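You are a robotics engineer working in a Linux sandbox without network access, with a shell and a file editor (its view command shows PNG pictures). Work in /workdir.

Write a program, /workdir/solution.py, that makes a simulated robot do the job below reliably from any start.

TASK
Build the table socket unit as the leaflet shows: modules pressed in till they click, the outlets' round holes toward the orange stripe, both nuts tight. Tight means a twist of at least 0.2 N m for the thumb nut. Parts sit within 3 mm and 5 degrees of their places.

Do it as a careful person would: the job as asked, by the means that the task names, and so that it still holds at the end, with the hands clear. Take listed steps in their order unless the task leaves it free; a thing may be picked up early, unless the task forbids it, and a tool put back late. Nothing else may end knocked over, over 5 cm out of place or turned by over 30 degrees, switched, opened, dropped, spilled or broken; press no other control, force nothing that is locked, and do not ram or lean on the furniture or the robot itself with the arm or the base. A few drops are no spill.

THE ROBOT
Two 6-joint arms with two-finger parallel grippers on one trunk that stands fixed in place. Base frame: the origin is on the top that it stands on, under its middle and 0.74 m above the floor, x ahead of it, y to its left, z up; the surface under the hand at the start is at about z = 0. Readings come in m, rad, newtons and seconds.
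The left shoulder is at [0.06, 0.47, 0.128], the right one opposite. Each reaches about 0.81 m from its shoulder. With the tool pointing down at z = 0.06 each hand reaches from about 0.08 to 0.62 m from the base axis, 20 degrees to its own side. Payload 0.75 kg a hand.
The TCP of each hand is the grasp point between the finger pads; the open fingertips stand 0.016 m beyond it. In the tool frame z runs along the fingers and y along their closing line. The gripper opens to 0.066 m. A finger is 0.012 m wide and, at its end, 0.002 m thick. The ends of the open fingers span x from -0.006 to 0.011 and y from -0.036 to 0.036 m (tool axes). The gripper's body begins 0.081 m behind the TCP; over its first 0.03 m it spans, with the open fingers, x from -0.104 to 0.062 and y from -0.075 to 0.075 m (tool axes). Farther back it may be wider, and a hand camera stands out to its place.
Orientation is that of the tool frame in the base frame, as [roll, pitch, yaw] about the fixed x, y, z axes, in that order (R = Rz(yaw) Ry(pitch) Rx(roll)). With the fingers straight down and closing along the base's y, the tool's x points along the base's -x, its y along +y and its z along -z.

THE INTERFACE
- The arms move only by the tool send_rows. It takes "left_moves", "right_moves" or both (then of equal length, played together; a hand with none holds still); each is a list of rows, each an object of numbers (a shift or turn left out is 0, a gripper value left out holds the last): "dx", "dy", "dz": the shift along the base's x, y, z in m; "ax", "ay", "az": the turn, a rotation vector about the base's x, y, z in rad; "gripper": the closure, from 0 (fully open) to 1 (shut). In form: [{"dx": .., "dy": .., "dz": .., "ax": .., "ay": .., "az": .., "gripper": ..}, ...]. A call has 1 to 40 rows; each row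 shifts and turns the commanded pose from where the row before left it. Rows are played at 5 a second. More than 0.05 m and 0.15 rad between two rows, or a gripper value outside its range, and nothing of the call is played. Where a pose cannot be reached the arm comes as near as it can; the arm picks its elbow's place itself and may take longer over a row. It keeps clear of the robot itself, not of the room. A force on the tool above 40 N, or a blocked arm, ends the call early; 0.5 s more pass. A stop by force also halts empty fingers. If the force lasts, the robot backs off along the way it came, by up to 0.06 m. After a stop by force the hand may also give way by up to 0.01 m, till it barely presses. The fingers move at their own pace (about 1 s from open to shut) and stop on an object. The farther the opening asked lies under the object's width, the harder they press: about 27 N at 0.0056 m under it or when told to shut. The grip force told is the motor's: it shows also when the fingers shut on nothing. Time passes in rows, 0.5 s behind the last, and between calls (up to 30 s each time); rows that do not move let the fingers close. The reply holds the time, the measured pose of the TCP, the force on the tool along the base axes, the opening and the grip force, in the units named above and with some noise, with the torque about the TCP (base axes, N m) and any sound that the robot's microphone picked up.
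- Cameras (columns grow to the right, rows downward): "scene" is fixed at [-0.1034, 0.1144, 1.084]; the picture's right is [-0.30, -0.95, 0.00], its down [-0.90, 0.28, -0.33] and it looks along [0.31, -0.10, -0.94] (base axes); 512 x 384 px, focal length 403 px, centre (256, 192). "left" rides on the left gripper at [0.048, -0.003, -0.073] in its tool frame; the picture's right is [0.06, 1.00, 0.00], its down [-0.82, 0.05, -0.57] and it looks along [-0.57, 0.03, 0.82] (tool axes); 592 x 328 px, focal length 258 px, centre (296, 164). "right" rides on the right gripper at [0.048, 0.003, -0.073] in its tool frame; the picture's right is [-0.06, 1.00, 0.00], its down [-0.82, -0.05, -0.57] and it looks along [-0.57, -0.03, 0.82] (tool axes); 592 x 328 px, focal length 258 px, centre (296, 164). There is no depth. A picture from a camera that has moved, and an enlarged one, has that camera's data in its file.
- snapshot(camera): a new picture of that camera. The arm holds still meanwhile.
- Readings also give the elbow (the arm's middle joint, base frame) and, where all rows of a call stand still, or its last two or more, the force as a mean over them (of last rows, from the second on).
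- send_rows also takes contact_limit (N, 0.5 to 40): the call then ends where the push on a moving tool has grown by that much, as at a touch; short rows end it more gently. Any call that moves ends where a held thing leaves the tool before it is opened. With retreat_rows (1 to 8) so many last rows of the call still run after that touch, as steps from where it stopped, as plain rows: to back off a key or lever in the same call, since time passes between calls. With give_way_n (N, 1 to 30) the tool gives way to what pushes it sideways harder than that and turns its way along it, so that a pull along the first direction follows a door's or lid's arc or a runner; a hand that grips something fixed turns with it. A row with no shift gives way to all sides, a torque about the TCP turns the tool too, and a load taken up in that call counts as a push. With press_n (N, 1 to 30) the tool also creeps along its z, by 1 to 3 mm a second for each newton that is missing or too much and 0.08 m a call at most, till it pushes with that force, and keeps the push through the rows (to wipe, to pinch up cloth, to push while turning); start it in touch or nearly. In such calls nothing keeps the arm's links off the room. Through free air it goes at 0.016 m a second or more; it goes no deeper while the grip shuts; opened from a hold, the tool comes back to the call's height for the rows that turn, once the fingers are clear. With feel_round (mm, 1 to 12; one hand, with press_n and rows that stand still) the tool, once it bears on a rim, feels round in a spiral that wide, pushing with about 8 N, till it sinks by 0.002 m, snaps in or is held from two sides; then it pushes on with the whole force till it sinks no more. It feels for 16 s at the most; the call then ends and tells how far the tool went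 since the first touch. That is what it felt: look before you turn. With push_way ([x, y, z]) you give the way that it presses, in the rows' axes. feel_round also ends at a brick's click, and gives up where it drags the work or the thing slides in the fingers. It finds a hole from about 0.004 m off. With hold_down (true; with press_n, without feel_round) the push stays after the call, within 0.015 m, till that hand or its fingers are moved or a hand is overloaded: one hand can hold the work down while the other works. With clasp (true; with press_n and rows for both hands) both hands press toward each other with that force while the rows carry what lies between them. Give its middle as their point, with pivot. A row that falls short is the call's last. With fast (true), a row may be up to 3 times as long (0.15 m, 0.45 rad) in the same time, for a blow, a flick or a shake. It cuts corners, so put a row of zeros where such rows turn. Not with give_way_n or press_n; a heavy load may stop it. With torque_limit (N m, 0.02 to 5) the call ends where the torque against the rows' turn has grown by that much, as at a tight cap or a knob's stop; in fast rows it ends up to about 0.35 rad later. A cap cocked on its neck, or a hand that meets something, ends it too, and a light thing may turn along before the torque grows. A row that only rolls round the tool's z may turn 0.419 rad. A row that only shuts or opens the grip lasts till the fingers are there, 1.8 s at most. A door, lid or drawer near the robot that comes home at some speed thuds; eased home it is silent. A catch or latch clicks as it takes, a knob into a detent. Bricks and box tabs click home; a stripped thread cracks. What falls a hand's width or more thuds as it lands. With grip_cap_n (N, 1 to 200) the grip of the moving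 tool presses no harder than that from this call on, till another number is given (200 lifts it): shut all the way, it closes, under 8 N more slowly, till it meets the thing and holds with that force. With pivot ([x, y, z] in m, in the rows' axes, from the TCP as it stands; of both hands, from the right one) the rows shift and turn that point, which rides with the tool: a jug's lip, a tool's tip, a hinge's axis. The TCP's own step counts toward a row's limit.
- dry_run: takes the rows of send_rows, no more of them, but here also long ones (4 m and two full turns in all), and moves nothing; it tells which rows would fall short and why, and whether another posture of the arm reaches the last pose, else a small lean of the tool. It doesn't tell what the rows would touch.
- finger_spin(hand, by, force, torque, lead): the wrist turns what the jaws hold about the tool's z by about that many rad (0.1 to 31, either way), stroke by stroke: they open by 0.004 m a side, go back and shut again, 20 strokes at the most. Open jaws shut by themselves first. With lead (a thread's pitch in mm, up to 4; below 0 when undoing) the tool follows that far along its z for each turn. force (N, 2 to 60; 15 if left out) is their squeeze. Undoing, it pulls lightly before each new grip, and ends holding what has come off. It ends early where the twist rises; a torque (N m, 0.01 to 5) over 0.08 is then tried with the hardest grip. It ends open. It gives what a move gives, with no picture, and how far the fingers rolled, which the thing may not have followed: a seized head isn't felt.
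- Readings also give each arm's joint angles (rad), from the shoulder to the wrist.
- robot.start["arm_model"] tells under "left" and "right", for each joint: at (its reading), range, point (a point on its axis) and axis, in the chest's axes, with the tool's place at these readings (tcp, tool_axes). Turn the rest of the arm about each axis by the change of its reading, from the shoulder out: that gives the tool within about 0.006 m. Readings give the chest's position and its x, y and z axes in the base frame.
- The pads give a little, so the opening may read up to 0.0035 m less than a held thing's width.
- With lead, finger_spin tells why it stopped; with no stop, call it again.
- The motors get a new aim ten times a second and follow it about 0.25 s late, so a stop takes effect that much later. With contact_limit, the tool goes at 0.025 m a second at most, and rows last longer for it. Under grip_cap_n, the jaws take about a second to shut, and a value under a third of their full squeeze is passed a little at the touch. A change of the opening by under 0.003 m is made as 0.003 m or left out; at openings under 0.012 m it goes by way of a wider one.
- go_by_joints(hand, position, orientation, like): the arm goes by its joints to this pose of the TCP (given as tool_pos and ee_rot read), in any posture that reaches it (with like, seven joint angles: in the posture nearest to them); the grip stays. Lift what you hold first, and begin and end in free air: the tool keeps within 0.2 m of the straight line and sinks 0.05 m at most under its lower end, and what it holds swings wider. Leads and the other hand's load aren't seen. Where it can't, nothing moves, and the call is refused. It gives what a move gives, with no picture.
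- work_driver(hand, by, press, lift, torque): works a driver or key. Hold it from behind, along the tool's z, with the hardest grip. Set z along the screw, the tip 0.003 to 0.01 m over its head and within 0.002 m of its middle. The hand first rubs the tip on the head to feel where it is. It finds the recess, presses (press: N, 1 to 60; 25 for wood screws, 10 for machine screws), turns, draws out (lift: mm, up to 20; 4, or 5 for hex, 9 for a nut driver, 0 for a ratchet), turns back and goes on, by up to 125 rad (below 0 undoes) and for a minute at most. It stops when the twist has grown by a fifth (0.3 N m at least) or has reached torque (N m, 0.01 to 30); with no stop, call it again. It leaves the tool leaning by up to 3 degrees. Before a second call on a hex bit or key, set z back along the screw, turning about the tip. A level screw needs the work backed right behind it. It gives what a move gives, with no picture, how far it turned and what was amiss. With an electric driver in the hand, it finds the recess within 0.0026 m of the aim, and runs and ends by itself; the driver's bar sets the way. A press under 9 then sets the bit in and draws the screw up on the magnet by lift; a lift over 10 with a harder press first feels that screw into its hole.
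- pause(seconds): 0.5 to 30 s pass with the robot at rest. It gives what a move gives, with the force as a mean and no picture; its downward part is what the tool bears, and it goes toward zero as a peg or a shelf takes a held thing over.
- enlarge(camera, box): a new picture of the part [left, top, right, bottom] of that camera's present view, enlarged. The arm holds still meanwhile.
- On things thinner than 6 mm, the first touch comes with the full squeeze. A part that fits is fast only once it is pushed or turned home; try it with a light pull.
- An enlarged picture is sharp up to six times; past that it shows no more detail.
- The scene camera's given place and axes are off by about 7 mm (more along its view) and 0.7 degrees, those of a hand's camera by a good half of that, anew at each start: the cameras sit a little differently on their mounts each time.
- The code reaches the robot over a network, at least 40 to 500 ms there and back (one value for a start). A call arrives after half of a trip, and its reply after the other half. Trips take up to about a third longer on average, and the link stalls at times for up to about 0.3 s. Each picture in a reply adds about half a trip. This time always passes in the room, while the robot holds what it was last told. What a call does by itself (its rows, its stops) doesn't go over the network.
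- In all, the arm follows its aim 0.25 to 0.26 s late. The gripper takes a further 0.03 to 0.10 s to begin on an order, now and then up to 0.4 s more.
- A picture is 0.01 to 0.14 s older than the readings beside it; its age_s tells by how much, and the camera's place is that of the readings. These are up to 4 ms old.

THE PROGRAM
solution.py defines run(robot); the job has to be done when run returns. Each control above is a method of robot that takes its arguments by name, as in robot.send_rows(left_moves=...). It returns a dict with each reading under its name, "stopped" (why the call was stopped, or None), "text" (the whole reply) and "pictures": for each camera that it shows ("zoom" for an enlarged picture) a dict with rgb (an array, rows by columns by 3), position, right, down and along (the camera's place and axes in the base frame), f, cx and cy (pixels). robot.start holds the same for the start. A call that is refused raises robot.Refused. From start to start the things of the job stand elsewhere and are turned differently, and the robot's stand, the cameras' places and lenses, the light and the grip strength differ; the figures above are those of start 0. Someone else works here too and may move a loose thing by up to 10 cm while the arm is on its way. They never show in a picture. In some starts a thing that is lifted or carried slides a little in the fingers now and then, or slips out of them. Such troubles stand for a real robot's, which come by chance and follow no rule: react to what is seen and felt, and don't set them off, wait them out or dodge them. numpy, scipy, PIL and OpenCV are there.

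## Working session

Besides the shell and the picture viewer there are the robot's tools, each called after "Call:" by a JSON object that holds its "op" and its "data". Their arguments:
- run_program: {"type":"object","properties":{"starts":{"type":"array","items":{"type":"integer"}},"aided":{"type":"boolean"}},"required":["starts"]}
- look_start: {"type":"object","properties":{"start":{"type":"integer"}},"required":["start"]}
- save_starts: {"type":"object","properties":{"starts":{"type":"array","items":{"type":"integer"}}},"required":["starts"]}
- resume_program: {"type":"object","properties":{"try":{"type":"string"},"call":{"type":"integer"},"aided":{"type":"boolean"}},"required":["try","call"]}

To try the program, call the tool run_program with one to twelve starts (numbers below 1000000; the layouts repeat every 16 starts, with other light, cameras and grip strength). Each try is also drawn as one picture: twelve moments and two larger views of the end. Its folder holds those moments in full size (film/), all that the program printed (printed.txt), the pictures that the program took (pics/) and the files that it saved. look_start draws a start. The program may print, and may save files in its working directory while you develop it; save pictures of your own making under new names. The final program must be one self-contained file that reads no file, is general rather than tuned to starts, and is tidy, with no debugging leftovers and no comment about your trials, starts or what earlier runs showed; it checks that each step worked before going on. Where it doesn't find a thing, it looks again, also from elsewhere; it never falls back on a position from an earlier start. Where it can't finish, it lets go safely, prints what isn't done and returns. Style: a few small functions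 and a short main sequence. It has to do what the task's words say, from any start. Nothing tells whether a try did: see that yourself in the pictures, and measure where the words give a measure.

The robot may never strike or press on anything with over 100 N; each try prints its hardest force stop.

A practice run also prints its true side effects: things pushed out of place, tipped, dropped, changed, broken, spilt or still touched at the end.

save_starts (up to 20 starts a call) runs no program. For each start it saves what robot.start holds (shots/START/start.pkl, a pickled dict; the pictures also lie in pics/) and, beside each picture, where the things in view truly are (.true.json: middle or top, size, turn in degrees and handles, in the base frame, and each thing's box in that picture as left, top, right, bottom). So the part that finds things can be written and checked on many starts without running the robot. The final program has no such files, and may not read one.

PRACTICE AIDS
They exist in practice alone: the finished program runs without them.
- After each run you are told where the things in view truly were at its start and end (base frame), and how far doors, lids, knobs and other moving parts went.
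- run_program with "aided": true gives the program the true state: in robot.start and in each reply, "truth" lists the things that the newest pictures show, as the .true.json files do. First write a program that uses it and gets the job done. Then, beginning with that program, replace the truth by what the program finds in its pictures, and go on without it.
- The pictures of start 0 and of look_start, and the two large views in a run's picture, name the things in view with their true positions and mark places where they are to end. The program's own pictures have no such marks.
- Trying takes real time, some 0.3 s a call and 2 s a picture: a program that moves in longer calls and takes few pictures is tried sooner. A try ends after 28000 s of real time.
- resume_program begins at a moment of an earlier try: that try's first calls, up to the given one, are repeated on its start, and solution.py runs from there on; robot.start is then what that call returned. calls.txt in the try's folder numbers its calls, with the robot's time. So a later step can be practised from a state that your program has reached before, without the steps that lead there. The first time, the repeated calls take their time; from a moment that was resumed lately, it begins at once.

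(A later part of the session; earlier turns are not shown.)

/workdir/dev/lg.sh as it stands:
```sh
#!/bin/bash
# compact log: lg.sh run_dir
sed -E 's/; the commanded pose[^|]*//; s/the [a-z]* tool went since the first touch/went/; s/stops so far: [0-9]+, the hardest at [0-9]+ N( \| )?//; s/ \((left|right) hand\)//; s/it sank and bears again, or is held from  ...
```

Call:
{"op": "run_program", "data": {"starts": [96,97,99,101,102,103,105,107,108,109,110,111], "aided": false}}

```text
start 96: the program ran to its end; ended at 1315 s after 466 calls; force stops 0; side effects: none; picture: runs/036_start96/film.png
truly, at the start (base frame, m): socket housing middle [0.212, -0.028, 0.038], turned -90.0 degrees; face plate middle [0.373, -0.028, 0.03], turned -90.0 degrees; fuse module middle [0.35, -0.365, 0.027], turned 158.0 degrees; outlet module middle [0.197, 0.269, 0.027], turned -39.0 degrees; outlet module middle [0.275, -0.238, 0.027], turned -98.0 degrees; outlet module middle [0.217, 0.353, 0.024], turned -162.0 degrees; charger module middle [0.132, -0.287, 0.025], turned 176.0 degrees; video module middle [0.318, 0.31, 0.027], turned 109.0 degrees; network module middle [0.323, 0.183, 0.027], turned -136.0 degrees; audio module middle [0.244, -0.384, 0.027], turned 99.0 degrees; thumb nut middle [0.131, 0.259, 0.014], turned 167.0 degrees; thumb nut middle [0.439, -0.274, 0.018], turned -166.0 degrees
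truly, at the end (base frame, m): socket housing middle [0.211, -0.028, 0.038], turned -90.0 degrees; face plate middle [0.21, -0.029, 0.062], turned -90.0 degrees; fuse module middle [0.185, 0.05, 0.041], turned -90.0 degrees; outlet module middle [0.185, -0.054, 0.041], turned -90.0 degrees; outlet module middle [0.185, -0.002, 0.041], turned -90.0 degrees; outlet module middle [0.185, -0.106, 0.041], turned -90.0 degrees; charger module middle [0.237, 0.05, 0.041], turned -90.0 degrees; video module middle [0.237, -0.002, 0.041], turned -90.0 degrees; network module middle [0.237, -0.054, 0.041], turned 90.0 degrees; audio module middle [0.237, -0.106, 0.041], turned -180.0 degrees; thumb nut middle [0.211, 0.094, 0.066], turned -104.0 degrees; thumb nut middle [0.211, -0.15, 0.066], turned -30.0 degrees
The socket unit is built.

start 97: the program ran to its end; ended at 1406 s after 494 calls; force stops 0; side effects: none; picture: runs/036_start97/film.png
truly, at the start (base frame, m): socket housing middle [0.262, 0.022, 0.038], turned -90.0 degrees; face plate middle [0.423, 0.022, 0.03], turned -90.0 degrees; fuse module middle [0.22, -0.251, 0.027], turned -9.0 degrees; outlet module middle [0.252, 0.215, 0.027], turned 115.0 degrees; outlet module middle [0.325, -0.188, 0.027], turned -98.0 degrees; outlet module middle [0.432, 0.32, 0.027], turned 67.0 degrees; charger module middle [0.449, -0.305, 0.027], turned 69.0 degrees; video module middle [0.278, 0.401, 0.025], turned -75.0 degrees; network module middle [0.325, 0.232, 0.027], turned -104.0 degrees; audio module middle [0.332, -0.298, 0.027], turned 113.0 degrees; thumb nut middle [0.345, 0.367, 0.018], turned 105.0 degrees; thumb nut middle [0.468, -0.201, 0.018], turned 53.0 degrees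; socket kit board middle [0.34, 0.022, 0.009], turned -90.0 degrees; socket unit leaflet middle [0.616, 0.045, 0.133], turned -89.0 degrees
truly, at the end (base frame, m): socket housing middle [0.259, 0.022, 0.038], turned -90.0 degrees; face plate middle [0.259, 0.022, 0.062], turned 90.0 degrees; fuse module middle [0.233, 0.1, 0.041], turned 89.0 degrees; outlet module middle [0.233, 0.048, 0.041], turned -90.0 degrees; outlet module middle [0.233, -0.004, 0.041], turned -90.0 degrees; outlet module middle [0.232, -0.056, 0.041], turned -90.0 degrees; charger module middle [0.285, 0.1, 0.041], turned 89.0 degrees; video module middle [0.285, 0.048, 0.041], turned 90.0 degrees; network module middle [0.285, -0.004, 0.041], turned 90.0 degrees; audio module middle [0.284, -0.056, 0.041], turned 180.0 degrees; thumb nut middle [0.26, 0.144, 0.066], turned 167.0 degrees; thumb nut middle [0.258, -0.1, 0.066], turned -42.0 degrees
Mishap: the video is no longer where it was
The socket unit is built.

start 99: the program ran to its end; ended at 1407 s after 492 calls; force stops 0; side effects: none; picture: runs/036_start99/film.png
truly, at the start (base frame, m): socket housing middle [0.191, 0.014, 0.036], turned -83.0 degrees; face plate middle [0.423, 0.022, 0.03], turned -90.0 degrees; fuse module middle [0.309, -0.338, 0.027], turned -14.0 degrees; outlet module middle [0.438, 0.316, 0.027], turned 74.0 degrees; outlet module middle [0.41, -0.173, 0.027], turned 178.0 degrees; outlet module middle [0.32, 0.383, 0.027], turned 136.0 degrees; charger module middle [0.174, -0.24, 0.023], turned -94.0 degrees; video module middle [0.249, 0.302, 0.027], turned -90.0 degrees; network module middle [0.31, 0.224, 0.027], turned -77.0 degrees; audio module middle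 [0.319, -0.25, 0.027], turned 131.0 degrees; thumb nut middle [0.499, 0.286, 0.014], turned 26.0 degrees; thumb nut middle [0.442, -0.23, 0.018], turned 2.0 degrees; socket kit board middle [0.34, 0.022, 0.009], turned -90.0 degrees; socket unit leaflet middle [0.615, 0.029, 0.133], turned -89.0 degrees
truly, at the end (base frame, m): socket housing middle [0.177, 0.018, 0.034], turned -87.0 degrees; face plate middle [0.174, 0.018, 0.059], turned 93.0 degrees; fuse module middle [0.147, 0.094, 0.035], turned -87.0 degrees; outlet module middle [0.155, -0.061, 0.036], turned -87.0 degrees; outlet module middle [0.15, 0.042, 0.035], turned -87.0 degrees; outlet module middle [0.152, -0.009, 0.035], turned -87.0 degrees; charger module middle [0.199, 0.097, 0.04], turned 93.0 degrees; video module middle [0.201, 0.045, 0.04], turned 93.0 degrees; network module middle [0.204, -0.007, 0.04], turned 93.0 degrees; audio module middle [0.206, -0.059, 0.041], turned -177.0 degrees; thumb nut middle [0.168, 0.14, 0.062], turned 141.0 degrees; thumb nut middle [0.18, -0.104, 0.063], turned -102.0 degrees
The socket unit is built.

start 101: the program ran to its end; ended at 1457 s after 464 calls; force stops 0; side effects: none; picture: runs/036_start101/film.png
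truly, at the start (base frame, m): socket housing middle [0.262, 0.022, 0.038], turned -90.0 degrees; face plate middle [0.423, 0.022, 0.03], turned -90.0 degrees; fuse module middle [0.251, -0.172, 0.027], turned 91.0 degrees; outlet module middle [0.367, 0.303, 0.027], turned 15.0 degrees; outlet module middle [0.382, -0.157, 0.027], turned -167.0 degrees; charger module middle [0.429, -0.226, 0.027], turned -175.0 degrees; video module middle [0.184, 0.311, 0.026], turned -26.0 degrees; network module middle [0.349, 0.198, 0.027], turned 176.0 degrees; audio module middle [0.372, -0.359, 0.025], turned -163.0 degrees; thumb nut middle [0.486, 0.286, 0.018], turned -136.0 degrees; thumb nut middle [0.377, -0.212, 0.018], turned -176.0 degrees; socket kit board middle [0.34, 0.022, 0.009], turned -90.0 degrees; socket unit leaflet middle [0.605, -0.02, 0.133], turned -89.0 degrees
truly, at the end (base frame, m): socket housing middle [0.259, 0.021, 0.038], turned -90.0 degrees; face plate middle [0.26, 0.021, 0.062], turned 90.0 degrees; fuse module middle [0.233, 0.098, 0.041], turned 0.0 degrees; outlet module middle [0.233, -0.005, 0.041], turned -90.0 degrees; outlet module middle [0.233, 0.047, 0.041], turned -90.0 degrees; outlet module middle [0.234, -0.057, 0.041], turned -90.0 degrees; charger module middle [0.285, 0.099, 0.041], turned -90.0 degrees; video module middle [0.285, 0.047, 0.041], turned -90.0 degrees; network module middle [0.285, -0.005, 0.041], turned 90.0 degrees; audio module middle [0.286, -0.057, 0.041], turned -90.0 degrees; thumb nut middle [0.259, 0.143, 0.066], turned 44.0 degrees; thumb nut middle [0.26, -0.101, 0.066], turned 162.0 degrees
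The socket unit is built.

start 102: the program ran to its end; ended at 3451 s after 1568 calls; force stops 0; side effects: none; picture: runs/036_start102/film.png
truly, at the start (base frame, m): socket housing middle [0.196, -0.057, 0.036], turned -97.0 degrees; face plate middle [0.425, -0.091, 0.03], turned -90.0 degrees; fuse module middle [0.273, -0.376, 0.027], turned -162.0 degrees; outlet module middle [0.323, 0.22, 0.027], turned 10.0 degrees; outlet module middle [0.35, -0.275, 0.027], turned -131.0 degrees; outlet module middle [0.416, 0.207, 0.027], turned 162.0 degrees; charger module middle [0.35, -0.416, 0.027], turned 169.0 degrees; video module middle [0.199, 0.227, 0.027], turned 161.0 degrees; network module middle [0.328, 0.119, 0.027], turned -104.0 degrees; audio module middle [0.273, -0.457, 0.027], turned 75.0 degrees; thumb nut middle [0.394, 0.266, 0.018], turned -93.0 degrees; thumb nut middle [0.254, -0.278, 0.018], turned 178.0 degrees
truly, at the end (base frame, m): socket housing middle [0.188, -0.054, 0.035], turned -96.0 degrees; face plate middle [0.185, -0.054, 0.06], turned -96.0 degrees; fuse module middle [0.17, 0.026, 0.037], turned -96.0 degrees; outlet module middle [0.165, -0.025, 0.036], turned -96.0 degrees; outlet module middle [0.16, -0.077, 0.036], turned -96.0 degrees; outlet module middle [0.154, -0.129, 0.035], turned -96.0 degrees; charger module middle [0.221, 0.021, 0.042], turned 84.0 degrees; video module middle [0.216, -0.031, 0.042], turned -96.0 degrees; network module middle [0.211, -0.082, 0.041], turned 84.0 degrees; audio module middle [0.206, -0.134, 0.041], turned 84.0 degrees; thumb nut middle [0.354, 0.09, 0.018], turned -120.0 degrees; thumb nut middle [0.197, 0.067, 0.065], turned 114.0 degrees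; socket kit board middle [0.342, -0.09, 0.009], turned -90.0 degrees
Mishap: the nut is no longer where it was
Mishap: the nut does not go in
Mishap: the nut does not go in
Mishap: stopped in row 14 (left hand): the held thing left the tool; the commanded pose is now the measured one
Mishap: stopped in row 11 (left hand): the held thing left the tool; the commanded pose is now the measured one
Mishap: the nut does not go in
Mishap: stopped in row 3 (left hand): the held thing left the tool; the commanded pose is now the measured one
Mishap: the nut does not go in
Mishap: the nut does not go in
Mishap: the nut does not go in
Mishap: the nut does not go in
Not built in: nut.

start 103: the program ran to its end; ended at 1731 s after 543 calls; force stops 0; side effects: none; picture: runs/036_start103/film.png
truly, at the start (base frame, m): socket housing middle [0.191, 0.018, 0.036], turned -77.0 degrees; face plate middle [0.423, 0.022, 0.03], turned -90.0 degrees; fuse module middle [0.204, -0.342, 0.027], turned 48.0 degrees; outlet module middle [0.21, 0.302, 0.027], turned 159.0 degrees; outlet module middle [0.392, -0.192, 0.027], turned 92.0 degrees; outlet module middle [0.298, 0.345, 0.027], turned -10.0 degrees; charger module middle [0.298, -0.268, 0.027], turned -30.0 degrees; video module middle [0.375, 0.406, 0.024], turned -142.0 degrees; network module middle [0.365, 0.228, 0.027], turned 12.0 degrees; audio module middle [0.469, -0.237, 0.027], turned 88.0 degrees; thumb nut middle [0.468, 0.242, 0.018], turned 180.0 degrees; thumb nut middle [0.202, -0.228, 0.018], turned -144.0 degrees; socket kit board middle [0.34, 0.022, 0.009], turned -90.0 degrees; socket unit leaflet middle [0.611, 0.065, 0.133], turned -89.0 degrees
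truly, at the end (base frame, m): socket housing middle [0.18, 0.015, 0.035], turned -81.0 degrees; face plate middle [0.177, 0.015, 0.059], turned 99.0 degrees; fuse module middle [0.141, 0.088, 0.035], turned -81.0 degrees; outlet module middle [0.15, 0.036, 0.036], turned -80.0 degrees; outlet module middle [0.158, -0.015, 0.036], turned -81.0 degrees; outlet module middle [0.166, -0.066, 0.037], turned -81.0 degrees; charger module middle [0.192, 0.096, 0.04], turned -81.0 degrees; video module middle [0.201, 0.045, 0.041], turned -81.0 degrees; network module middle [0.209, -0.006, 0.042], turned -81.0 degrees; audio module middle [0.217, -0.058, 0.043], turned 9.0 degrees; thumb nut middle [0.157, 0.135, 0.062], turned -96.0 degrees; thumb nut middle [0.197, -0.106, 0.065], turned 113.0 degrees
Mishap: the video is no longer where it was
Mishap: the nut is no longer where it was
Mishap: the nut is no longer where it was
Mishap: stopped in row 3 (right hand): the arm was blocked (upper arm on something outside); the commanded pose is now the measured one
Mishap: stopped in row 3 (right hand): the arm was blocked (upper arm on something outside); the commanded pose is now the measured one
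Mishap: stopped in row 3 (right hand): the arm was blocked (upper arm on something outside); the commanded pose is now the measured one
The socket unit is built.

start 105: the program ran to its end; ended at 1527 s after 561 calls; force stops 0; side effects: none; picture: runs/036_start105/film.png
truly, at the start (base frame, m): socket housing middle [0.262, -0.078, 0.038], turned -90.0 degrees; face plate middle [0.423, -0.078, 0.03], turned -90.0 degrees; fuse module middle [0.181, -0.373, 0.025], turned 128.0 degrees; outlet module middle [0.233, 0.181, 0.027], turned 131.0 degrees; outlet module middle [0.325, -0.288, 0.027], turned -98.0 degrees; outlet module middle [0.268, 0.269, 0.027], turned -133.0 degrees; charger module middle [0.317, -0.408, 0.027], turned -50.0 degrees; video module middle [0.173, 0.275, 0.023], turned 1.0 degrees; network module middle [0.354, 0.125, 0.027], turned -25.0 degrees; audio module middle [0.391, -0.443, 0.027], turned 20.0 degrees; thumb nut middle [0.294, 0.1, 0.018], turned 3.0 degrees; thumb nut middle [0.5, -0.332, 0.014], turned -170.0 degrees; socket kit board middle [0.34, -0.078, 0.009], turned -90.0 degrees
truly, at the end (base frame, m): socket housing middle [0.26, -0.079, 0.038], turned -91.0 degrees; face plate middle [0.26, -0.08, 0.062], turned -91.0 degrees; fuse module middle [0.235, -0.001, 0.041], turned -91.0 degrees; outlet module middle [0.233, -0.105, 0.041], turned -91.0 degrees; outlet module middle [0.234, -0.053, 0.041], turned -91.0 degrees; outlet module middle [0.233, -0.157, 0.041], turned -91.0 degrees; charger module middle [0.287, -0.002, 0.041], turned -91.0 degrees; video module middle [0.286, -0.054, 0.041], turned 89.0 degrees; network module middle [0.285, -0.106, 0.041], turned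 89.0 degrees; audio module middle [0.285, -0.157, 0.041], turned 89.0 degrees; thumb nut middle [0.262, 0.043, 0.066], turned 58.0 degrees; thumb nut middle [0.258, -0.201, 0.066], turned 86.0 degrees; socket kit board middle [0.34, -0.078, 0.009], turned -90.0 degrees
Mishap: the outlet is no longer where it was
Mishap: the outlet has to be taken anew
The socket unit is built.

start 107: the program ran to its end; ended at 1335 s after 468 calls; force stops 0; side effects: none; picture: runs/036_start107/film.png
truly, at the start (base frame, m): socket housing middle [0.262, -0.028, 0.038], turned -90.0 degrees; face plate middle [0.423, -0.028, 0.03], turned -90.0 degrees; fuse module middle [0.232, -0.354, 0.027], turned 34.0 degrees; outlet module middle [0.179, 0.338, 0.025], turned -139.0 degrees; outlet module middle [0.315, -0.222, 0.027], turned 44.0 degrees; outlet module middle [0.365, 0.354, 0.024], turned -5.0 degrees; charger module middle [0.242, -0.266, 0.027], turned -16.0 degrees; video module middle [0.437, 0.293, 0.027], turned -138.0 degrees; network module middle [0.403, 0.156, 0.027], turned -10.0 degrees; audio module middle [0.348, -0.299, 0.027], turned -133.0 degrees; thumb nut middle [0.297, 0.328, 0.018], turned 154.0 degrees; thumb nut middle [0.428, -0.331, 0.018], turned -75.0 degrees; socket kit board middle [0.34, -0.028, 0.009], turned -90.0 degrees; socket unit leaflet middle [0.612, -0.002, 0.133], turned -88.0 degrees
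truly, at the end (base frame, m): socket housing middle [0.257, -0.027, 0.038], turned -90.0 degrees; face plate middle [0.257, -0.028, 0.062], turned 90.0 degrees; fuse module middle [0.231, 0.051, 0.041], turned -90.0 degrees; outlet module middle [0.231, -0.053, 0.041], turned -90.0 degrees; outlet module middle [0.231, -0.001, 0.041], turned -90.0 degrees; outlet module middle [0.231, -0.105, 0.041], turned -90.0 degrees; charger module middle [0.283, 0.051, 0.041], turned -90.0 degrees; video module middle [0.283, -0.001, 0.041], turned 90.0 degrees; network module middle [0.283, -0.053, 0.041], turned 90.0 degrees; audio module middle [0.283, -0.105, 0.041], turned -90.0 degrees; thumb nut middle [0.257, 0.095, 0.066], turned -133.0 degrees; thumb nut middle [0.257, -0.149, 0.066], turned 117.0 degrees
The socket unit is built.

start 108: the program ran to its end; ended at 1499 s after 546 calls; force stops 0; side effects: none; picture: runs/036_start108/film.png
truly, at the start (base frame, m): socket housing middle [0.259, -0.074, 0.038], turned -89.0 degrees; face plate middle [0.42, -0.07, 0.03], turned -89.0 degrees; fuse module middle [0.474, -0.383, 0.027], turned 87.0 degrees; outlet module middle [0.457, 0.239, 0.027], turned 76.0 degrees; outlet module middle [0.358, -0.26, 0.027], turned -125.0 degrees; outlet module middle [0.181, 0.306, 0.025], turned -63.0 degrees; charger module middle [0.242, -0.285, 0.027], turned 6.0 degrees; video module middle [0.21, 0.118, 0.027], turned -5.0 degrees; network module middle [0.317, 0.137, 0.027], turned -103.0 degrees; audio module middle [0.393, -0.431, 0.027], turned 125.0 degrees; thumb nut middle [0.406, 0.16, 0.018], turned -89.0 degrees; thumb nut middle [0.388, -0.366, 0.018], turned 128.0 degrees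; socket kit board middle [0.337, -0.072, 0.009], turned -89.0 degrees; socket unit leaflet middle [0.617, -0.054, 0.133], turned -89.0 degrees
truly, at the end (base frame, m): socket housing middle [0.257, -0.068, 0.038], turned -87.0 degrees; face plate middle [0.257, -0.067, 0.062], turned 93.0 degrees; fuse module middle [0.227, 0.009, 0.041], turned -177.0 degrees; outlet module middle [0.232, -0.095, 0.041], turned -87.0 degrees; outlet module middle [0.229, -0.043, 0.041], turned -87.0 degrees; outlet module middle [0.234, -0.147, 0.041], turned -87.0 degrees; charger module middle [0.279, 0.011, 0.041], turned -88.0 degrees; video module middle [0.281, -0.04, 0.041], turned 93.0 degrees; network module middle [0.284, -0.092, 0.041], turned -87.0 degrees; audio module middle [0.286, -0.144, 0.041], turned -177.0 degrees; thumb nut middle [0.251, 0.054, 0.066], turned -55.0 degrees; thumb nut middle [0.262, -0.19, 0.066], turned -36.0 degrees
Mishap: stopped in row 3 (right hand): the held thing left the tool; the commanded pose is now the measured one
The socket unit is built.

start 109: the program ran to its end; ended at 1546 s after 563 calls; force stops 0; side effects: none; picture: runs/036_start109/film.png
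truly, at the start (base frame, m): socket housing middle [0.19, 0.097, 0.036], turned -77.0 degrees; face plate middle [0.423, 0.022, 0.03], turned -90.0 degrees; fuse module middle [0.239, -0.329, 0.027], turned 163.0 degrees; outlet module middle [0.418, 0.34, 0.027], turned 3.0 degrees; outlet module middle [0.335, -0.18, 0.027], turned -132.0 degrees; outlet module middle [0.32, 0.404, 0.024], turned 119.0 degrees; charger module middle [0.178, -0.203, 0.025], turned -134.0 degrees; video module middle [0.217, 0.289, 0.027], turned -2.0 degrees; network module middle [0.325, 0.232, 0.027], turned -104.0 degrees; audio module middle [0.481, -0.251, 0.027], turned -117.0 degrees; thumb nut middle [0.248, 0.384, 0.018], turned 75.0 degrees; thumb nut middle [0.414, -0.26, 0.018], turned 68.0 degrees; socket kit board middle [0.34, 0.022, 0.009], turned -90.0 degrees; socket unit leaflet middle [0.617, 0.031, 0.133], turned -90.0 degrees
truly, at the end (base frame, m): socket housing middle [0.182, 0.091, 0.035], turned -81.0 degrees; face plate middle [0.179, 0.091, 0.059], turned 98.0 degrees; fuse module middle [0.144, 0.164, 0.035], turned 8.0 degrees; outlet module middle [0.168, 0.01, 0.037], turned -81.0 degrees; outlet module middle [0.16, 0.062, 0.036], turned -81.0 degrees; outlet module middle [0.152, 0.113, 0.036], turned -81.0 degrees; charger module middle [0.195, 0.172, 0.041], turned 99.0 degrees; video module middle [0.203, 0.121, 0.041], turned -81.0 degrees; network module middle [0.211, 0.069, 0.042], turned 99.0 degrees; audio module middle [0.219, 0.018, 0.042], turned -171.0 degrees; thumb nut middle [0.161, 0.212, 0.062], turned 116.0 degrees; thumb nut middle [0.197, -0.029, 0.065], turned -113.0 degrees
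Mishap: the charger has to be taken anew
Mishap: the charger has to be taken anew
Mishap: the right arm fell short
The socket unit is built.

start 110: the program ran to its end; ended at 1358 s after 499 calls; force stops 0; side effects: none; picture: runs/036_start110/film.png
truly, at the start (base frame, m): socket housing middle [0.229, 0.037, 0.038], turned 105.0 degrees; face plate middle [0.42, 0.021, 0.03], turned -90.0 degrees; fuse module middle [0.209, -0.321, 0.027], turned 111.0 degrees; outlet module middle [0.237, 0.232, 0.027], turned -6.0 degrees; outlet module middle [0.321, -0.188, 0.027], turned -98.0 degrees; outlet module middle [0.438, 0.276, 0.027], turned -45.0 degrees; charger module middle [0.287, -0.274, 0.027], turned 106.0 degrees; video module middle [0.441, 0.362, 0.027], turned 113.0 degrees; network module middle [0.344, 0.231, 0.027], turned 174.0 degrees; audio module middle [0.477, -0.284, 0.027], turned -54.0 degrees; thumb nut middle [0.223, 0.4, 0.014], turned 175.0 degrees; thumb nut middle [0.385, -0.342, 0.018], turned 106.0 degrees; socket kit board middle [0.337, 0.022, 0.009], turned -90.0 degrees; socket unit leaflet middle [0.615, 0.022, 0.133], turned -90.0 degrees
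truly, at the end (base frame, m): socket housing middle [0.229, 0.039, 0.038], turned 105.0 degrees; face plate middle [0.23, 0.039, 0.062], turned 105.0 degrees; fuse module middle [0.275, -0.03, 0.041], turned -165.0 degrees; outlet module middle [0.261, 0.02, 0.041], turned 105.0 degrees; outlet module middle [0.247, 0.071, 0.041], turned 105.0 degrees; outlet module middle [0.234, 0.121, 0.041], turned 105.0 degrees; charger module middle [0.225, -0.044, 0.041], turned 106.0 degrees; video module middle [0.211, 0.007, 0.041], turned -75.0 degrees; network module middle [0.197, 0.057, 0.041], turned -75.0 degrees; audio module middle [0.183, 0.107, 0.041], turned -75.0 degrees; thumb nut middle [0.197, 0.156, 0.066], turned 171.0 degrees; thumb nut middle [0.262, -0.079, 0.066], turned -60.0 degrees
Mishap: the nut is no longer where it was
The socket unit is built.

start 111: the program ran to its end; ended at 1374 s after 473 calls; force stops 0; side effects: none; picture: runs/036_start111/film.png
truly, at the start (base frame, m): socket housing middle [0.197, 0.04, 0.036], turned -130.0 degrees; face plate middle [0.417, 0.032, 0.03], turned -90.0 degrees; fuse module middle [0.199, -0.313, 0.027], turned 160.0 degrees; outlet module middle [0.369, 0.329, 0.027], turned 1.0 degrees; outlet module middle [0.421, -0.176, 0.027], turned 79.0 degrees; outlet module middle [0.202, 0.338, 0.027], turned -91.0 degrees; charger module middle [0.198, -0.185, 0.027], turned 26.0 degrees; video module middle [0.318, 0.41, 0.025], turned -174.0 degrees; network module middle [0.407, 0.218, 0.027], turned 180.0 degrees; audio module middle [0.394, -0.329, 0.027], turned -177.0 degrees; thumb nut middle [0.446, 0.338, 0.018], turned 24.0 degrees; thumb nut middle [0.447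, -0.268, 0.018], turned -72.0 degrees; socket kit board middle [0.334, 0.031, 0.009], turned -90.0 degrees; socket unit leaflet middle [0.606, -0.019, 0.133], turned -91.0 degrees
truly, at the end (base frame, m): socket housing middle [0.193, 0.04, 0.036], turned -130.0 degrees; face plate middle [0.193, 0.04, 0.06], turned -130.0 degrees; fuse module middle [0.224, 0.116, 0.041], turned -40.0 degrees; outlet module middle [0.123, -0.003, 0.036], turned -130.0 degrees; outlet module middle [0.157, 0.037, 0.038], turned -130.0 degrees; outlet module middle [0.19, 0.077, 0.039], turned -130.0 degrees; charger module middle [0.263, 0.083, 0.042], turned -130.0 degrees; video module middle [0.23, 0.043, 0.041], turned 50.0 degrees; network module middle [0.196, 0.003, 0.04], turned 50.0 degrees; audio module middle [0.163, -0.036, 0.038], turned -131.0 degrees; thumb nut middle [0.271, 0.133, 0.068], turned 36.0 degrees; thumb nut middle [0.113, -0.053, 0.061], turned -113.0 degrees
The socket unit is built.
```

```bash
cd /workdir; bash dev/lg.sh runs/036_start102 | awk '/===== nut/{f=1} f' | grep -vE "part (outlet|fuse|audio|video|network|charger)" | cut -c1-170 | head -150
```

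```text
[740] ===== nut 0
[749] part nut [383. 266.11 22.48 -1.92 0.78 177.95] 0.75 True True 0.25
[749] plan nut 0.0
[749] left [ 0. 0. -4. 0. 0. 0.] 0.014 True [383. 266.11 22.48 -1.92 0.78 177.95]
[759] pregrasp [-2.66 -0.36 2.73 -4.53 0.52 1.11] 0.15
[759] TROUBLE the nut is no longer where it was
[759] ===== nut 1
[767] H [-0.66 -0.47 0.07 -0.45 0.2 -0.04] 0.77
[767] seat [ 2.4 -2.54 3.06 -0.09 -1.4 3.62] 0.4
[779] part nut [ 246.41 -279.17 22.88 -3.04 -2.8 178.35] 0.72 True True 0.25
[779] plan nut 0.03
[779] right [ -0. -0. -4. -0. -0. -180.] 0.014 True [ 246.41 -279.17 22.88 -3.04 -2.8 178.35]
[786] pregrasp [-0.37 0.22 1.09 1.69 -0.56 -0.05] 0.82
[794] held [ 0.49 -0.02 0.22 0.23 -0.08 0.26] 0.75 0.0261
[799] held [-0.21 0.02 -0.08 -0.1 -0.16 -0.11] 0.72 0.0261
[799] H [ 0.25 0.63 0.83 -0.27 -0.15 0.05] 0.77
[799] at [ 1.43 -1.92 48.05 -0.59 0.97 0.27]
[802] held [-0.07 -0.03 -0.08 0.11 0.12 0.28] 0.75 0.0261
[802] H [ 0.48 -0.27 -0.5 0.29 0.06 -0.06] 0.81
[802] at [-1. 1.43 13.33 0.89 1.18 0.43]
[824] # 377 send_rows went: [-0.0006, 0.0007, -0.001]
[826] # 378 send_rows row 3: TOUCH
[826] held [ -0.17 0.09 0.34 -1.06 2.94 -15.95] 0.72 0.0254
[826] H [-0.2 -0.35 0.14 -0.05 -0.17 0.11] 0.8
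[826] at [ 0.04 0.23 7.64 -1.09 2.03 -14.6 ]
[891] # 380 finger_spin fingers rolled: 11.711 | strokes: 7
[897] H [-0.2 -0.54 0.13 0.08 0.09 -0.06] 0.82
[897] seat [ 0.1 -0.33 5.5 1.35 -1.5 5.86] 0.71
[964] # 389 finger_spin fingers rolled: 7.522 | strokes: 7
[969] H [ 0.14 -0.39 -0.17 0.16 0. -0.01] 0.83
[969] seat [ 0.06 -0.18 4.11 0.84 -0.97 -1.19] 0.74
[1038] # 398 finger_spin fingers rolled: 7.522 | strokes: 7
[1043] H [-0.15 -0.2 0.1 0.02 -0.03 0.1 ] 0.83
[1043] seat [ 0.01 -0.16 2.57 1.01 -0.75 -10.23] 0.74
[1098] # 407 finger_spin fingers rolled: 0.0 | strokes: 0 | stopped: the grip shut on nothing
[1110] H [ 0.28 -0.25 -0.41 -0.08 0.01 -0. ] 0.85
[1110] seat [ -0.34 -0.11 3.1 0. -0.87 -13.14] 0.71
[1184] # 417 finger_spin fingers rolled: 12.689 | strokes: 7 | stopped: the twist at the wrist rose to the torque asked for
[1189] H [-2.11 -4.19 -0.33 2.06 0.23 0.57] 0.84
[1189] seat [-0.4 -0.1 1.02 -0.09 -1.04 1.64] 0.71
[1218] twist [0. 0.12 0.2 0.22 0.17 0.21 0.08 0.12 0.04 0.06 0.05 0.18 0.15 0.19 0.25 0.23 0.27 0.3 0.33]
[1225] H [ 0.04 -0.28 0.37 0.05 -0.03 -0.11] 0.84
[1225] seat [-0.35 -0.3 1. 1.22 -0.86 0.95] 0.75
[1225] ===== nut 0
[1234] stripe 0 0 0.83 [179.53 -54.98 43.02 5.08 -4.42 -95.71]
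[1245] part nut [ 452.75 232.17 21.35 0.21 -0.8 -158.72] 0.87 True True 0.25
[1252] part nut [ 451.89 232.85 22.34 0.12 -3.82 -159.51] 0.74 True True 0.25
[1252] plan nut 2.0
[1252] left [ 0. 0. -4. 0. 0. 0.] 0.014 False [ 451.89 232.85 22.34 0.12 -3.82 -159.51]
[1260] pregrasp [ 0. 0.31 0.6 -2.09 -0.55 0.79] 0.72
[1267] held [ 0.11 0.07 0.64 -0.18 -0.47 -0.02] 0.78 0.0261
[1267] rest 0.32
[1267] set down [342.76 88.73 27.29 0. 180. 0. ] [342.87 88.8 23.93 -0.18 -0.47 -0.02]
[1285] part nut [ 342.98 88.04 22.79 0.24 -2.42 -165.6 ] 0.76 True True 0.25
[1285] plan nut 2.0
[1285] left [ 0. 0. -4. 0. 0. 0.] 0.014 False [ 342.98 88.04 22.79 0.24 -2.42 -165.6 ]
[1294] pregrasp [ 0.52 0.19 0.76 -1.46 -0.88 0.65] 0.75
[1302] held [-0.26 -0.03 0.86 0.34 -0.56 -0.63] 0.74 0.0261
[1302] rest 0.32
[1302] set down [343.11 88.75 27.1 0. 180. 0. ] [342.85 88.72 23.96 0.34 -0.56 -0.63]
[1320] part nut [343.38 88.65 22.88 -1.37 1.88 179.07] 0.72 True True 0.25
[1320] plan nut 2.0
[1320] left [ 0. 0. -4. 0. 0. 0.] 0.014 False [343.38 88.65 22.88 -1.37 1.88 179.07]
[1330] pregrasp [-0.46 0.13 0.92 -0.71 -2.62 0.27] 0.78
[1337] held [-0.3 0.08 1.84 -0.12 0.57 0.44] 0.74 0.0261
[1337] rest 0.32
[1337] set down [343.34 88.72 26.11 0. 180. 0. ] [343.03 88.79 23.95 -0.12 0.57 0.44]
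[1355] part nut [ 342.65 87.89 23.1 1.78 -1.72 -179.95] 0.73 True True 0.25
[1355] plan nut 2.0
[1355] left [ 0. 0. -4. 0. 0. 0.] 0.014 False [ 342.65 87.89 23.1 1.78 -1.72 -179.95]
[1365] pregrasp [-0.4 0.1 0.96 -0.51 -2.98 0.29] 0.77
[1372] held [-0.52 0.08 -0.07 -0.19 0.76 -0.26] 0.74 0.0261
[1372] rest 0.32
[1372] set down [343.58 88.72 28.06 0. 180. 0. ] [343.06 88.8 23.99 -0.19 0.76 -0.26]
[1390] part nut [342.74 89.53 22.93 -1.57 2.11 179.22] 0.72 True True 0.25
[1390] plan nut 2.0
[1390] left [ 0. 0. -4. 0. 0. 0.] 0.014 False [342.74 89.53 22.93 -1.57 2.11 179.22]
[1400] pregrasp [-0.16 0.21 0.82 -0.86 -2.57 0.38] 0.79
[1408] held [-0.56 -0.01 0.51 0.19 0.72 -0.2 ] 0.73 0.0261
[1408] rest 0.32
[1408] set down [343.62 88.75 27.48 0. 180. 0. ] [343.06 88.74 23.98 0.19 0.72 -0.2 ]
[1426] part nut [343.25 88.74 22.88 -1.05 1.93 179.39] 0.75 True True 0.25
[1426] plan nut 2.0
[1426] left [ 0. 0. -4. 0. 0. 0.] 0.014 False [343.25 88.74 22.88 -1.05 1.93 179.39]
[1436] pregrasp [-0.19 0.35 1.02 -0.38 -2.45 0.16] 0.78
[1444] held [ 0.72 0.12 -0.47 -0.49 0.03 0.19] 0.75 0.0261
[1444] rest 0.32
[1444] set down [342.23 88.73 28.39 0. 180. 0. ] [342.95 88.85 23.92 -0.49 0.03 0.19]
[1462] part nut [343.54 88.19 23.35 -1.72 1.69 179.88] 0.73 True True 0.25
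[1462] plan nut 2.0
[1462] left [ 0. 0. -4. 0. 0. 0.] 0.014 False [343.54 88.19 23.35 -1.72 1.69 179.88]
[1472] pregrasp [-0.38 0.35 0.62 -0.56 -2.65 -0.32] 0.78
[1479] held [ 0.05 0.08 0.48 -0.15 0.21 0.12] 0.75 0.0261
[1479] rest 0.32
[1479] set down [342.93 88.72 27.39 0. 180. 0. ] [342.98 88.8 23.87 -0.15 0.21 0.12]
[1497] part nut [ 343.38 89.48 23.07 1.74 -2.11 -179.75] 0.73 True True 0.25
[1497] plan nut 2.0
[1497] left [ 0. 0. -4. 0. 0. 0.] 0.014 False [ 343.38 89.48 23.07 1.74 -2.11 -179.75]
[1507] pregrasp [-0.41 0.2 0.71 -0.93 -2.89 0.51] 0.78
[1514] held [ 0.79 0.11 -0.02 -0.37 0.73 -0.19] 0.75 0.0261
[1514] rest 0.32
[1514] set down [342.27 88.72 28.02 0. 180. 0. ] [343.06 88.83 24. -0.37 0.73 -0.19]
[1529] TROUBLE the nut does not go in
[1529] ===== nut 1
[1540] H [ 0.13 -0.02 -0.78 0.19 -0.01 0.01] 0.8
[1540] seat [ -4.02 -2.79 -0.55 -2.37 1.99 -16.43] 0.21
[1550] part nut [ 342.65 89.19 22.96 1.85 -1.51 -179.79] 0.75 True True 0.25
[1550] plan nut 2.0
[1550] left [ -0. 0. -4. 0. 0. 150.] 0.014 False [ 342.65 89.19 22.96 1.85 -1.51 -179.79]
[1559] pregrasp [-0.06 0.1 0.95 -2.13 -0.5 0.34] 0.82
[1566] held [ 1.13 0.62 -0.17 -0.01 0.24 -0.41] 0.74 0.0261
[1566] rest 0.32
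[1566] set down [344.2 88.76 28.04 0. 180. 0. ] [342.91 88.79 23.87 -0.32 0.07 149.59]
[1580] part nut [342.45 89.09 23.17 -1.96 1.86 179.46] 0.73 True True 0.25
[1580] plan nut 2.02
[1580] left [ -0. 0. -4. 0. 0. 120.] 0.014 False [342.45 89.09 23.17 -1.96 1.86 179.46]
[1589] pregrasp [ 0.08 0.43 0.96 -2.51 -1.18 0.06] 0.81
[1596] held [ 0.29 0.54 -0.11 -0.21 -0.16 -0.25] 0.76 0.0261
[1596] rest 0.32
[1596] set down [343.54 88.75 27.99 0. 180. 0. ] [342.93 88.74 23.87 0.04 -0.31 119.75]
[1611] part nut [ 342.73 88.46 23.05 1.74 -1.51 -179.89] 0.73 True True 0.25
[1611] plan nut 2.0
[1611] left [ -0. 0. -4. 0. 0. 120.] 0.014 False [ 342.73 88.46 23.05 1.74 -1.51 -179.89]
[1620] pregrasp [ 0.35 0.59 1.04 -2.42 -1.2 0.14] 0.81
[1627] held [-0.05 -0.23 0.36 0.03 0.45 -0.36] 0.77 0.0261
[1627] rest 0.32
[1627] set down [342.68 88.77 27.55 0. 180. 0. ] [342.91 88.84 23.92 -0.45 0.31 119.64]
[1642] part nut [343.9 88.23 23.26 -1.78 1.93 179.65] 0.74 True True 0.25
[1642] plan nut 2.01
[1642] left [ -0. 0. -4. 0. 0. 150.] 0.014 False [343.9 88.23 23.26 -1.78 1.93 179.65]
[1650] pregrasp [ 0.26 0.09 0.53 -2.32 -0.42 0.24] 0.81
[1656] held [ 0.14 0.04 -0.7 -0.22 0.41 -0.47] 0.76 0.0261
[1656] rest 0.32
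[1656] set down [343.01 88.74 28.62 0. 180. 0. ] [342.87 88.78 23.92 -0.62 -0.15 149.53]
[1670] part nut [342.36 89.04 23.49 -3.04 2.8 179.4 ] 0.73 True True 0.25
[1670] plan nut 2.01
[1670] left [ 0. 0. -4. 0. 0. 0.] 0.014 False [342.36 89.04 23.49 -3.04 2.8 179.4 ]
[1679] pregrasp [-0.59 0.33 0.49 -1.2 -3.74 0.11] 0.77
[1686] held [-0.2 0.13 -1.18 -0.57 0.29 0.06] 0.73 0.0261
[1686] rest 0.32
[1686] set down [343.19 88.73 29.14 0. 180. 0. ] [342.99 88.86 23.96 -0.57 0.29 0.06]
[1704] part nut [342.89 87.78 22.78 -1.93 2.28 179.63] 0.73 True True 0.25
[1704] plan nut 2.02
[1704] left [ -0. 1.53 -3.89 6.28 6.28 -89.84] 0.014 False [342.89 87.78 22.78 -1.93 2.28 179.63]
[1710] pregrasp [ 0.05 -0.04 0.81 1.17 -1.06 -0.21] 0.7
[1718] held [-0.01 2.77 1.22 -1.43 0.25 0.53] 0.77 0.0257
[1718] rest 0.32
[1718] set down [ 341.93 88.73 26.81 -0. -172. -0. ] [343.17 88.73 24.14 -0.92 1.32 -89.47]
[1733] part nut [343.93 90.21 23.1 -1.86 2.2 179.79] 0.73 True True 0.25
[1733] plan nut 2.01
```

```bash
cd /workdir && ls src dev && wc -l src/*.py && cat src/h_handle.py
```

```text
dev:
a.png
a1.py
a2.py
b.png
base.py
build.sh
calls.py
chaos.py
core.py
e_collect.py
e_geo.py
e_geo2.py
e_hyst.py
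e_hyst2.py
e_ins.py
e_mod.py
e_plate.py
e_torque.py
e_tumble.py
final.sh
fits5.pkl
g1.py
g2.py
g3.py
g4.py
g5.py
g6.py
g7.py
kin.py
lg.sh
m0.png
m1.png
m2.png
m3.png
mk_chaos.sh
mk_drops.py
mk_resume.sh
mont.py
nuts.pkl
pstats.py
stats.py
sub.py
t1.py
t10.py
t11.py
t12.py
t13.py
t14.py
t15.py
t16.py
t17.py
t18.py
t19.py
t2.py
t20.py
t21.py
t22.py
t23.py
t24.py
t25.py
t26.py
t27.py
t3.py
t30.py
t31.py
t32.py
t33.py
t34.py
t35.py
t36.py
t4.py
t5.py
t6.py
t7.py
t8.py
t9.py
tile.py
tt.py
tv.py
undef.py
v1.py
vis0.py

src:
a_base.py
b_shapes.py
c_view.py
d_arm.py
e_calib.py
f_parts.py
g_bench.py
h_handle.py
i_job.py
y_dev.py
z_main.py
   70 src/a_base.py
  104 src/b_shapes.py
  165 src/c_view.py
  178 src/d_arm.py
   28 src/e_calib.py
  135 src/f_parts.py
  232 src/g_bench.py
  148 src/h_handle.py
  148 src/i_job.py
   36 src/y_dev.py
   33 src/z_main.py
 1277 total

# ---------------------------------------------------------------- taking a part and setting it down

PAD, NUT_PAD = shift(x=3 * MM, z=11 * MM), shift(z=11 * MM)     # where the fingers bear; a nut is held on the axis
GRIP_DEPTH = {**dict.fromkeys(MODULES, 8 * MM), "nut": 7 * MM, "plate": -9 * MM}      # of the pads, under its top
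FINGER_POINTS = np.array([(x, side * y, z) for side in (-1, 1) for y, z, xs in
                          ((1, 16, (-2, 8)), (6, -4, (-10, 14)), (11, -24, (-18, 20))) for x in xs]) * MM


def places_for(kind, place):
    """The poses that count as one and the same place."""
    return [place @ turn(z=2 * pi * k / SYMMETRY[kind]) for k in range(SYMMETRY[kind])]


def crowding(tool, opening, solids):
    points = FINGER_POINTS + np.outer(np.sign(FINGER_POINTS[:, 1]), [0, opening / 2, 0])
    return 5 * max(0, 1 - gap(apply(tool, points), solids) / 0.006) ** 4


def placing_cost(bench, arm, kind, place, grasp):
    """How awkward a grasp is at a part's place: cramped, leaning, or with the camera looking off the unit."""
    tool, lean = bench.housing @ place @ grasp, tilt_of(DOWN @ grasp)
    if lean > (0.1 if kind == "nut" else 0.8):
        return np.inf
    looking_off = norm(place[:2, 3]) - (place @ grasp)[:2, 0] @ place[:2, 3]
    return arm.strain(tool) + arm.strain(shift(z=0.04) @ tool) + lean ** 2 + 1.2 * looking_off


def strain_at(bench, arm, tool):
    """The strain in and just over a pose. Once only nuts lie about, the hand may come lower away from the unit."""
    clear = bench.plate is None and gap(apply(tool, HAND_CORNERS), [bench.housing @ FOOTPRINT]) > 0.04
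    return sum(arm.strain(shift(z=z) @ tool, 0.015 if clear else WORK_TOP) for z in (0, 0.04))


def grasps(kind, pose):
    """Tool poses in a part's frame that take it from above, by two sides or by its top and underside."""
    pad = NUT_PAD if kind == "nut" else PAD
    rolls = [turn(y=k * pi / 2) for k in range(4)] + [turn(z=k * pi / 4) @ turn(x=side * pi / 2)
                                                      for k, side in product((0, 1), (-1, 1))]
    for yaw, roll in product(np.arange(0, 2 * pi, {"plate": pi, "nut": pi / 6}.get(kind, pi / 2)), rolls):
        face = shift(z=-HEIGHT[kind] / 2) @ turn(z=yaw) @ roll
        if tilt_of(pose @ face) < radians(50 if abs(roll[2, 1]) < 0.5 else 25):
            top = (HEIGHT if abs(roll[2, 2]) > 0.5 else WIDTH)[kind] / 2
            for lean in LEANS:
                yield face @ shift(z=top - GRIP_DEPTH[kind]) @ turn(y=pi + lean) @ inv(pad)


def resting_cost(grasp):
    """How awkward a grasp is for setting a part down: one that lies wrong has to be taken aslant, to tip it up."""
    tilt = tilt_of(DOWN @ grasp)
    return tilt ** 2 if tilt < 0.8 else 4 * (tilt if tilt < 2.3 else tilt - 2)


def plan_grasp(bench, kind, pose, place):
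    """The arm, grasp and opening that take a part with most room, and whether it can then go straight in."""
    solids, options = bench.obstacles(but=pose), []
    for arm, grasp in product(bench.arms, grasps(kind, pose)):
        cost = strain_at(bench, arm, pose @ grasp) + RANDOM.random() * bench.doubt
        if cost < 3:
            crowded, margin = min((crowding(pose @ grasp, WIDTH[kind] + margin, solids) + extra, margin)
                                  for margin, extra in ((0.014, 0), (0.007, 0.15)))
            direct = min(placing_cost(bench, arm, kind, same, grasp) for same in places_for(kind, place))
            by_rest = 2 + resting_cost(grasp)
            options.append((cost + crowded + min(direct, by_rest), arm, grasp, margin, direct < by_rest))
    if not options:
        raise Trouble(f"the {kind} lies out of reach")
    log("plan", kind, round(min(options, key=itemgetter(0))[0], 2))
    return min(options, key=itemgetter(0))[1:]


def check_load(arm):
    """Measures the held part, which between the fingers can only slide and pivot; gives the view."""
    (kind, held), view = arm.load, arm.look()
    sigma = spread([3, 0.4, 3], [0.7, 6, 0.7], held) + spread(0, [0, 0, 10 * (kind == "nut")])
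    guesses = [view.tool @ shift(z=z) @ held for z in (0, 0, 0.004, 0.008)]
    pose, score = best_fit(view, shape_for(view, kind, guesses[0]), guesses, sigma)
    log("   held", show(inv(view.tool @ held) @ pose), round(score, 2), arm.opening)
    if score < FAIR - 0.1 * (kind == "plate") or arm.opening < WIDTH[kind] / 2:
        raise Trouble(f"the {kind} is not in the hand as it should be")
    arm.load = kind, inv(view.tool) @ pose
    return view


def take(bench, arm, kind, noted, grasp, margin):
    """Looks at a part from just over it, takes it and checks how it sits in the hand."""
    view = bench.view_from(arm, noted @ grasp @ shift(z=-0.045))
    solids = bench.unit.at(bench.housing).solids
    pose, score = best_fit(view, shape_for(view, kind, noted), [noted] * 4, spread(4, 3), solids)
    log("   pregrasp", show(inv(noted) @ pose), round(score, 2))
    if score < FAIR + 0.08 or distance(pose, noted) > 0.008 or tilt_of(inv(noted) @ pose) > 0.22:
        raise Trouble(f"the {kind} is no longer where it was")
    arm.grip(WIDTH[kind] + margin)
    arm.line(pose @ grasp @ shift(z=-0.022))
    arm.line(pose @ grasp, speed=0.05)
    bench.forget(noted)
    arm.load = kind, inv(grasp)
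    arm.grip(0)
    arm.line(shift(z=0.04) @ arm.pose)
    check_load(arm)


def resting_pose(bench, arm, near):
    """The tool's pose for leaving its load on a free spot of the board, as upright as can be."""
    (kind, held), solids, options = arm.load, bench.obstacles(), []
    for x, y, side in product(np.arange(-0.11, 0.1, 0.03), np.arange(0.18, 0.32, 0.03), (-1, 1)):
        x, y = bench.board[:2] + [x, side * y]
        room = gap(np.array([[x, y, 0.02]]), solids)
        cost = 40 * max(0, 0.075 - room) + norm([x, y] - near[:2]) + arm.strain(arm.aim([x, y, 0.04], 0))
        options.append((cost, x, y))
    free, options = sorted(options)[:4], []
    for (cost, x, y), yaw, lean in product(free, np.arange(0, 2 * pi, pi / 6), LEANS):
        tool = turn(z=yaw) @ turn(y=pi + lean)
        tilt, z = tilt_of(tool @ held), bench.board[2] + half_height(kind, tool @ held)
        tool = shift(*([x, y, z] - middle_of(kind, tool @ held))) @ tool
        quarters = round(tilt / (pi / 2))
        options.append((cost + 3 * quarters + 4 * (tilt - quarters * pi / 2) ** 2 + strain_at(bench, arm, tool), tool))
    log("   rest", round(min(options, key=itemgetter(0))[0], 2))
    return min(options, key=itemgetter(0))[1]


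def set_down(bench, arm, near):
    """Leaves the load on the board; the plate goes back to where it was taken from."""
    kind, held = arm.load
    tool = bench.plate @ inv(held) if kind == "plate" else resting_pose(bench, arm, near)
    log("   set down", show(tool), show(tool @ held))
    bench.move(arm, shift(z=0.04) @ tool)
    arm.line(shift(z=0.012) @ tool)
    arm.line(tool, speed=0.03)
    arm.let_go(0.015)
    bench.loose += [] if kind == "plate" else [(kind, tool @ held, 1)]
    arm.line(shift(z=0.04) @ tool)
    arm.grip(FULL_OPENING)


def clear_hands(bench):
    """Empties, lifts and opens the hands. Where a load has gone, it is noted as lying under the hand."""
    for arm in bench.arms:
        if arm.load:
            arm.grip(0)
            (kind, held), point = arm.load, arm.pose[:3, 3]
            if arm.opening > WIDTH[kind] / 2:
                set_down(bench, arm, point)
            elif kind != "plate":
                bench.loose.append((kind, shift(*point[:2], 0.05), 1))
        if arm.opening < FULL_OPENING - 0.003 or arm.pose[2, 3] < 0.1:
            arm.let_go(0.004)
            arm.line(shift(z=max(0, 0.115 - arm.pose[2, 3])) @ arm.pose)
            arm.grip(FULL_OPENING)
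```

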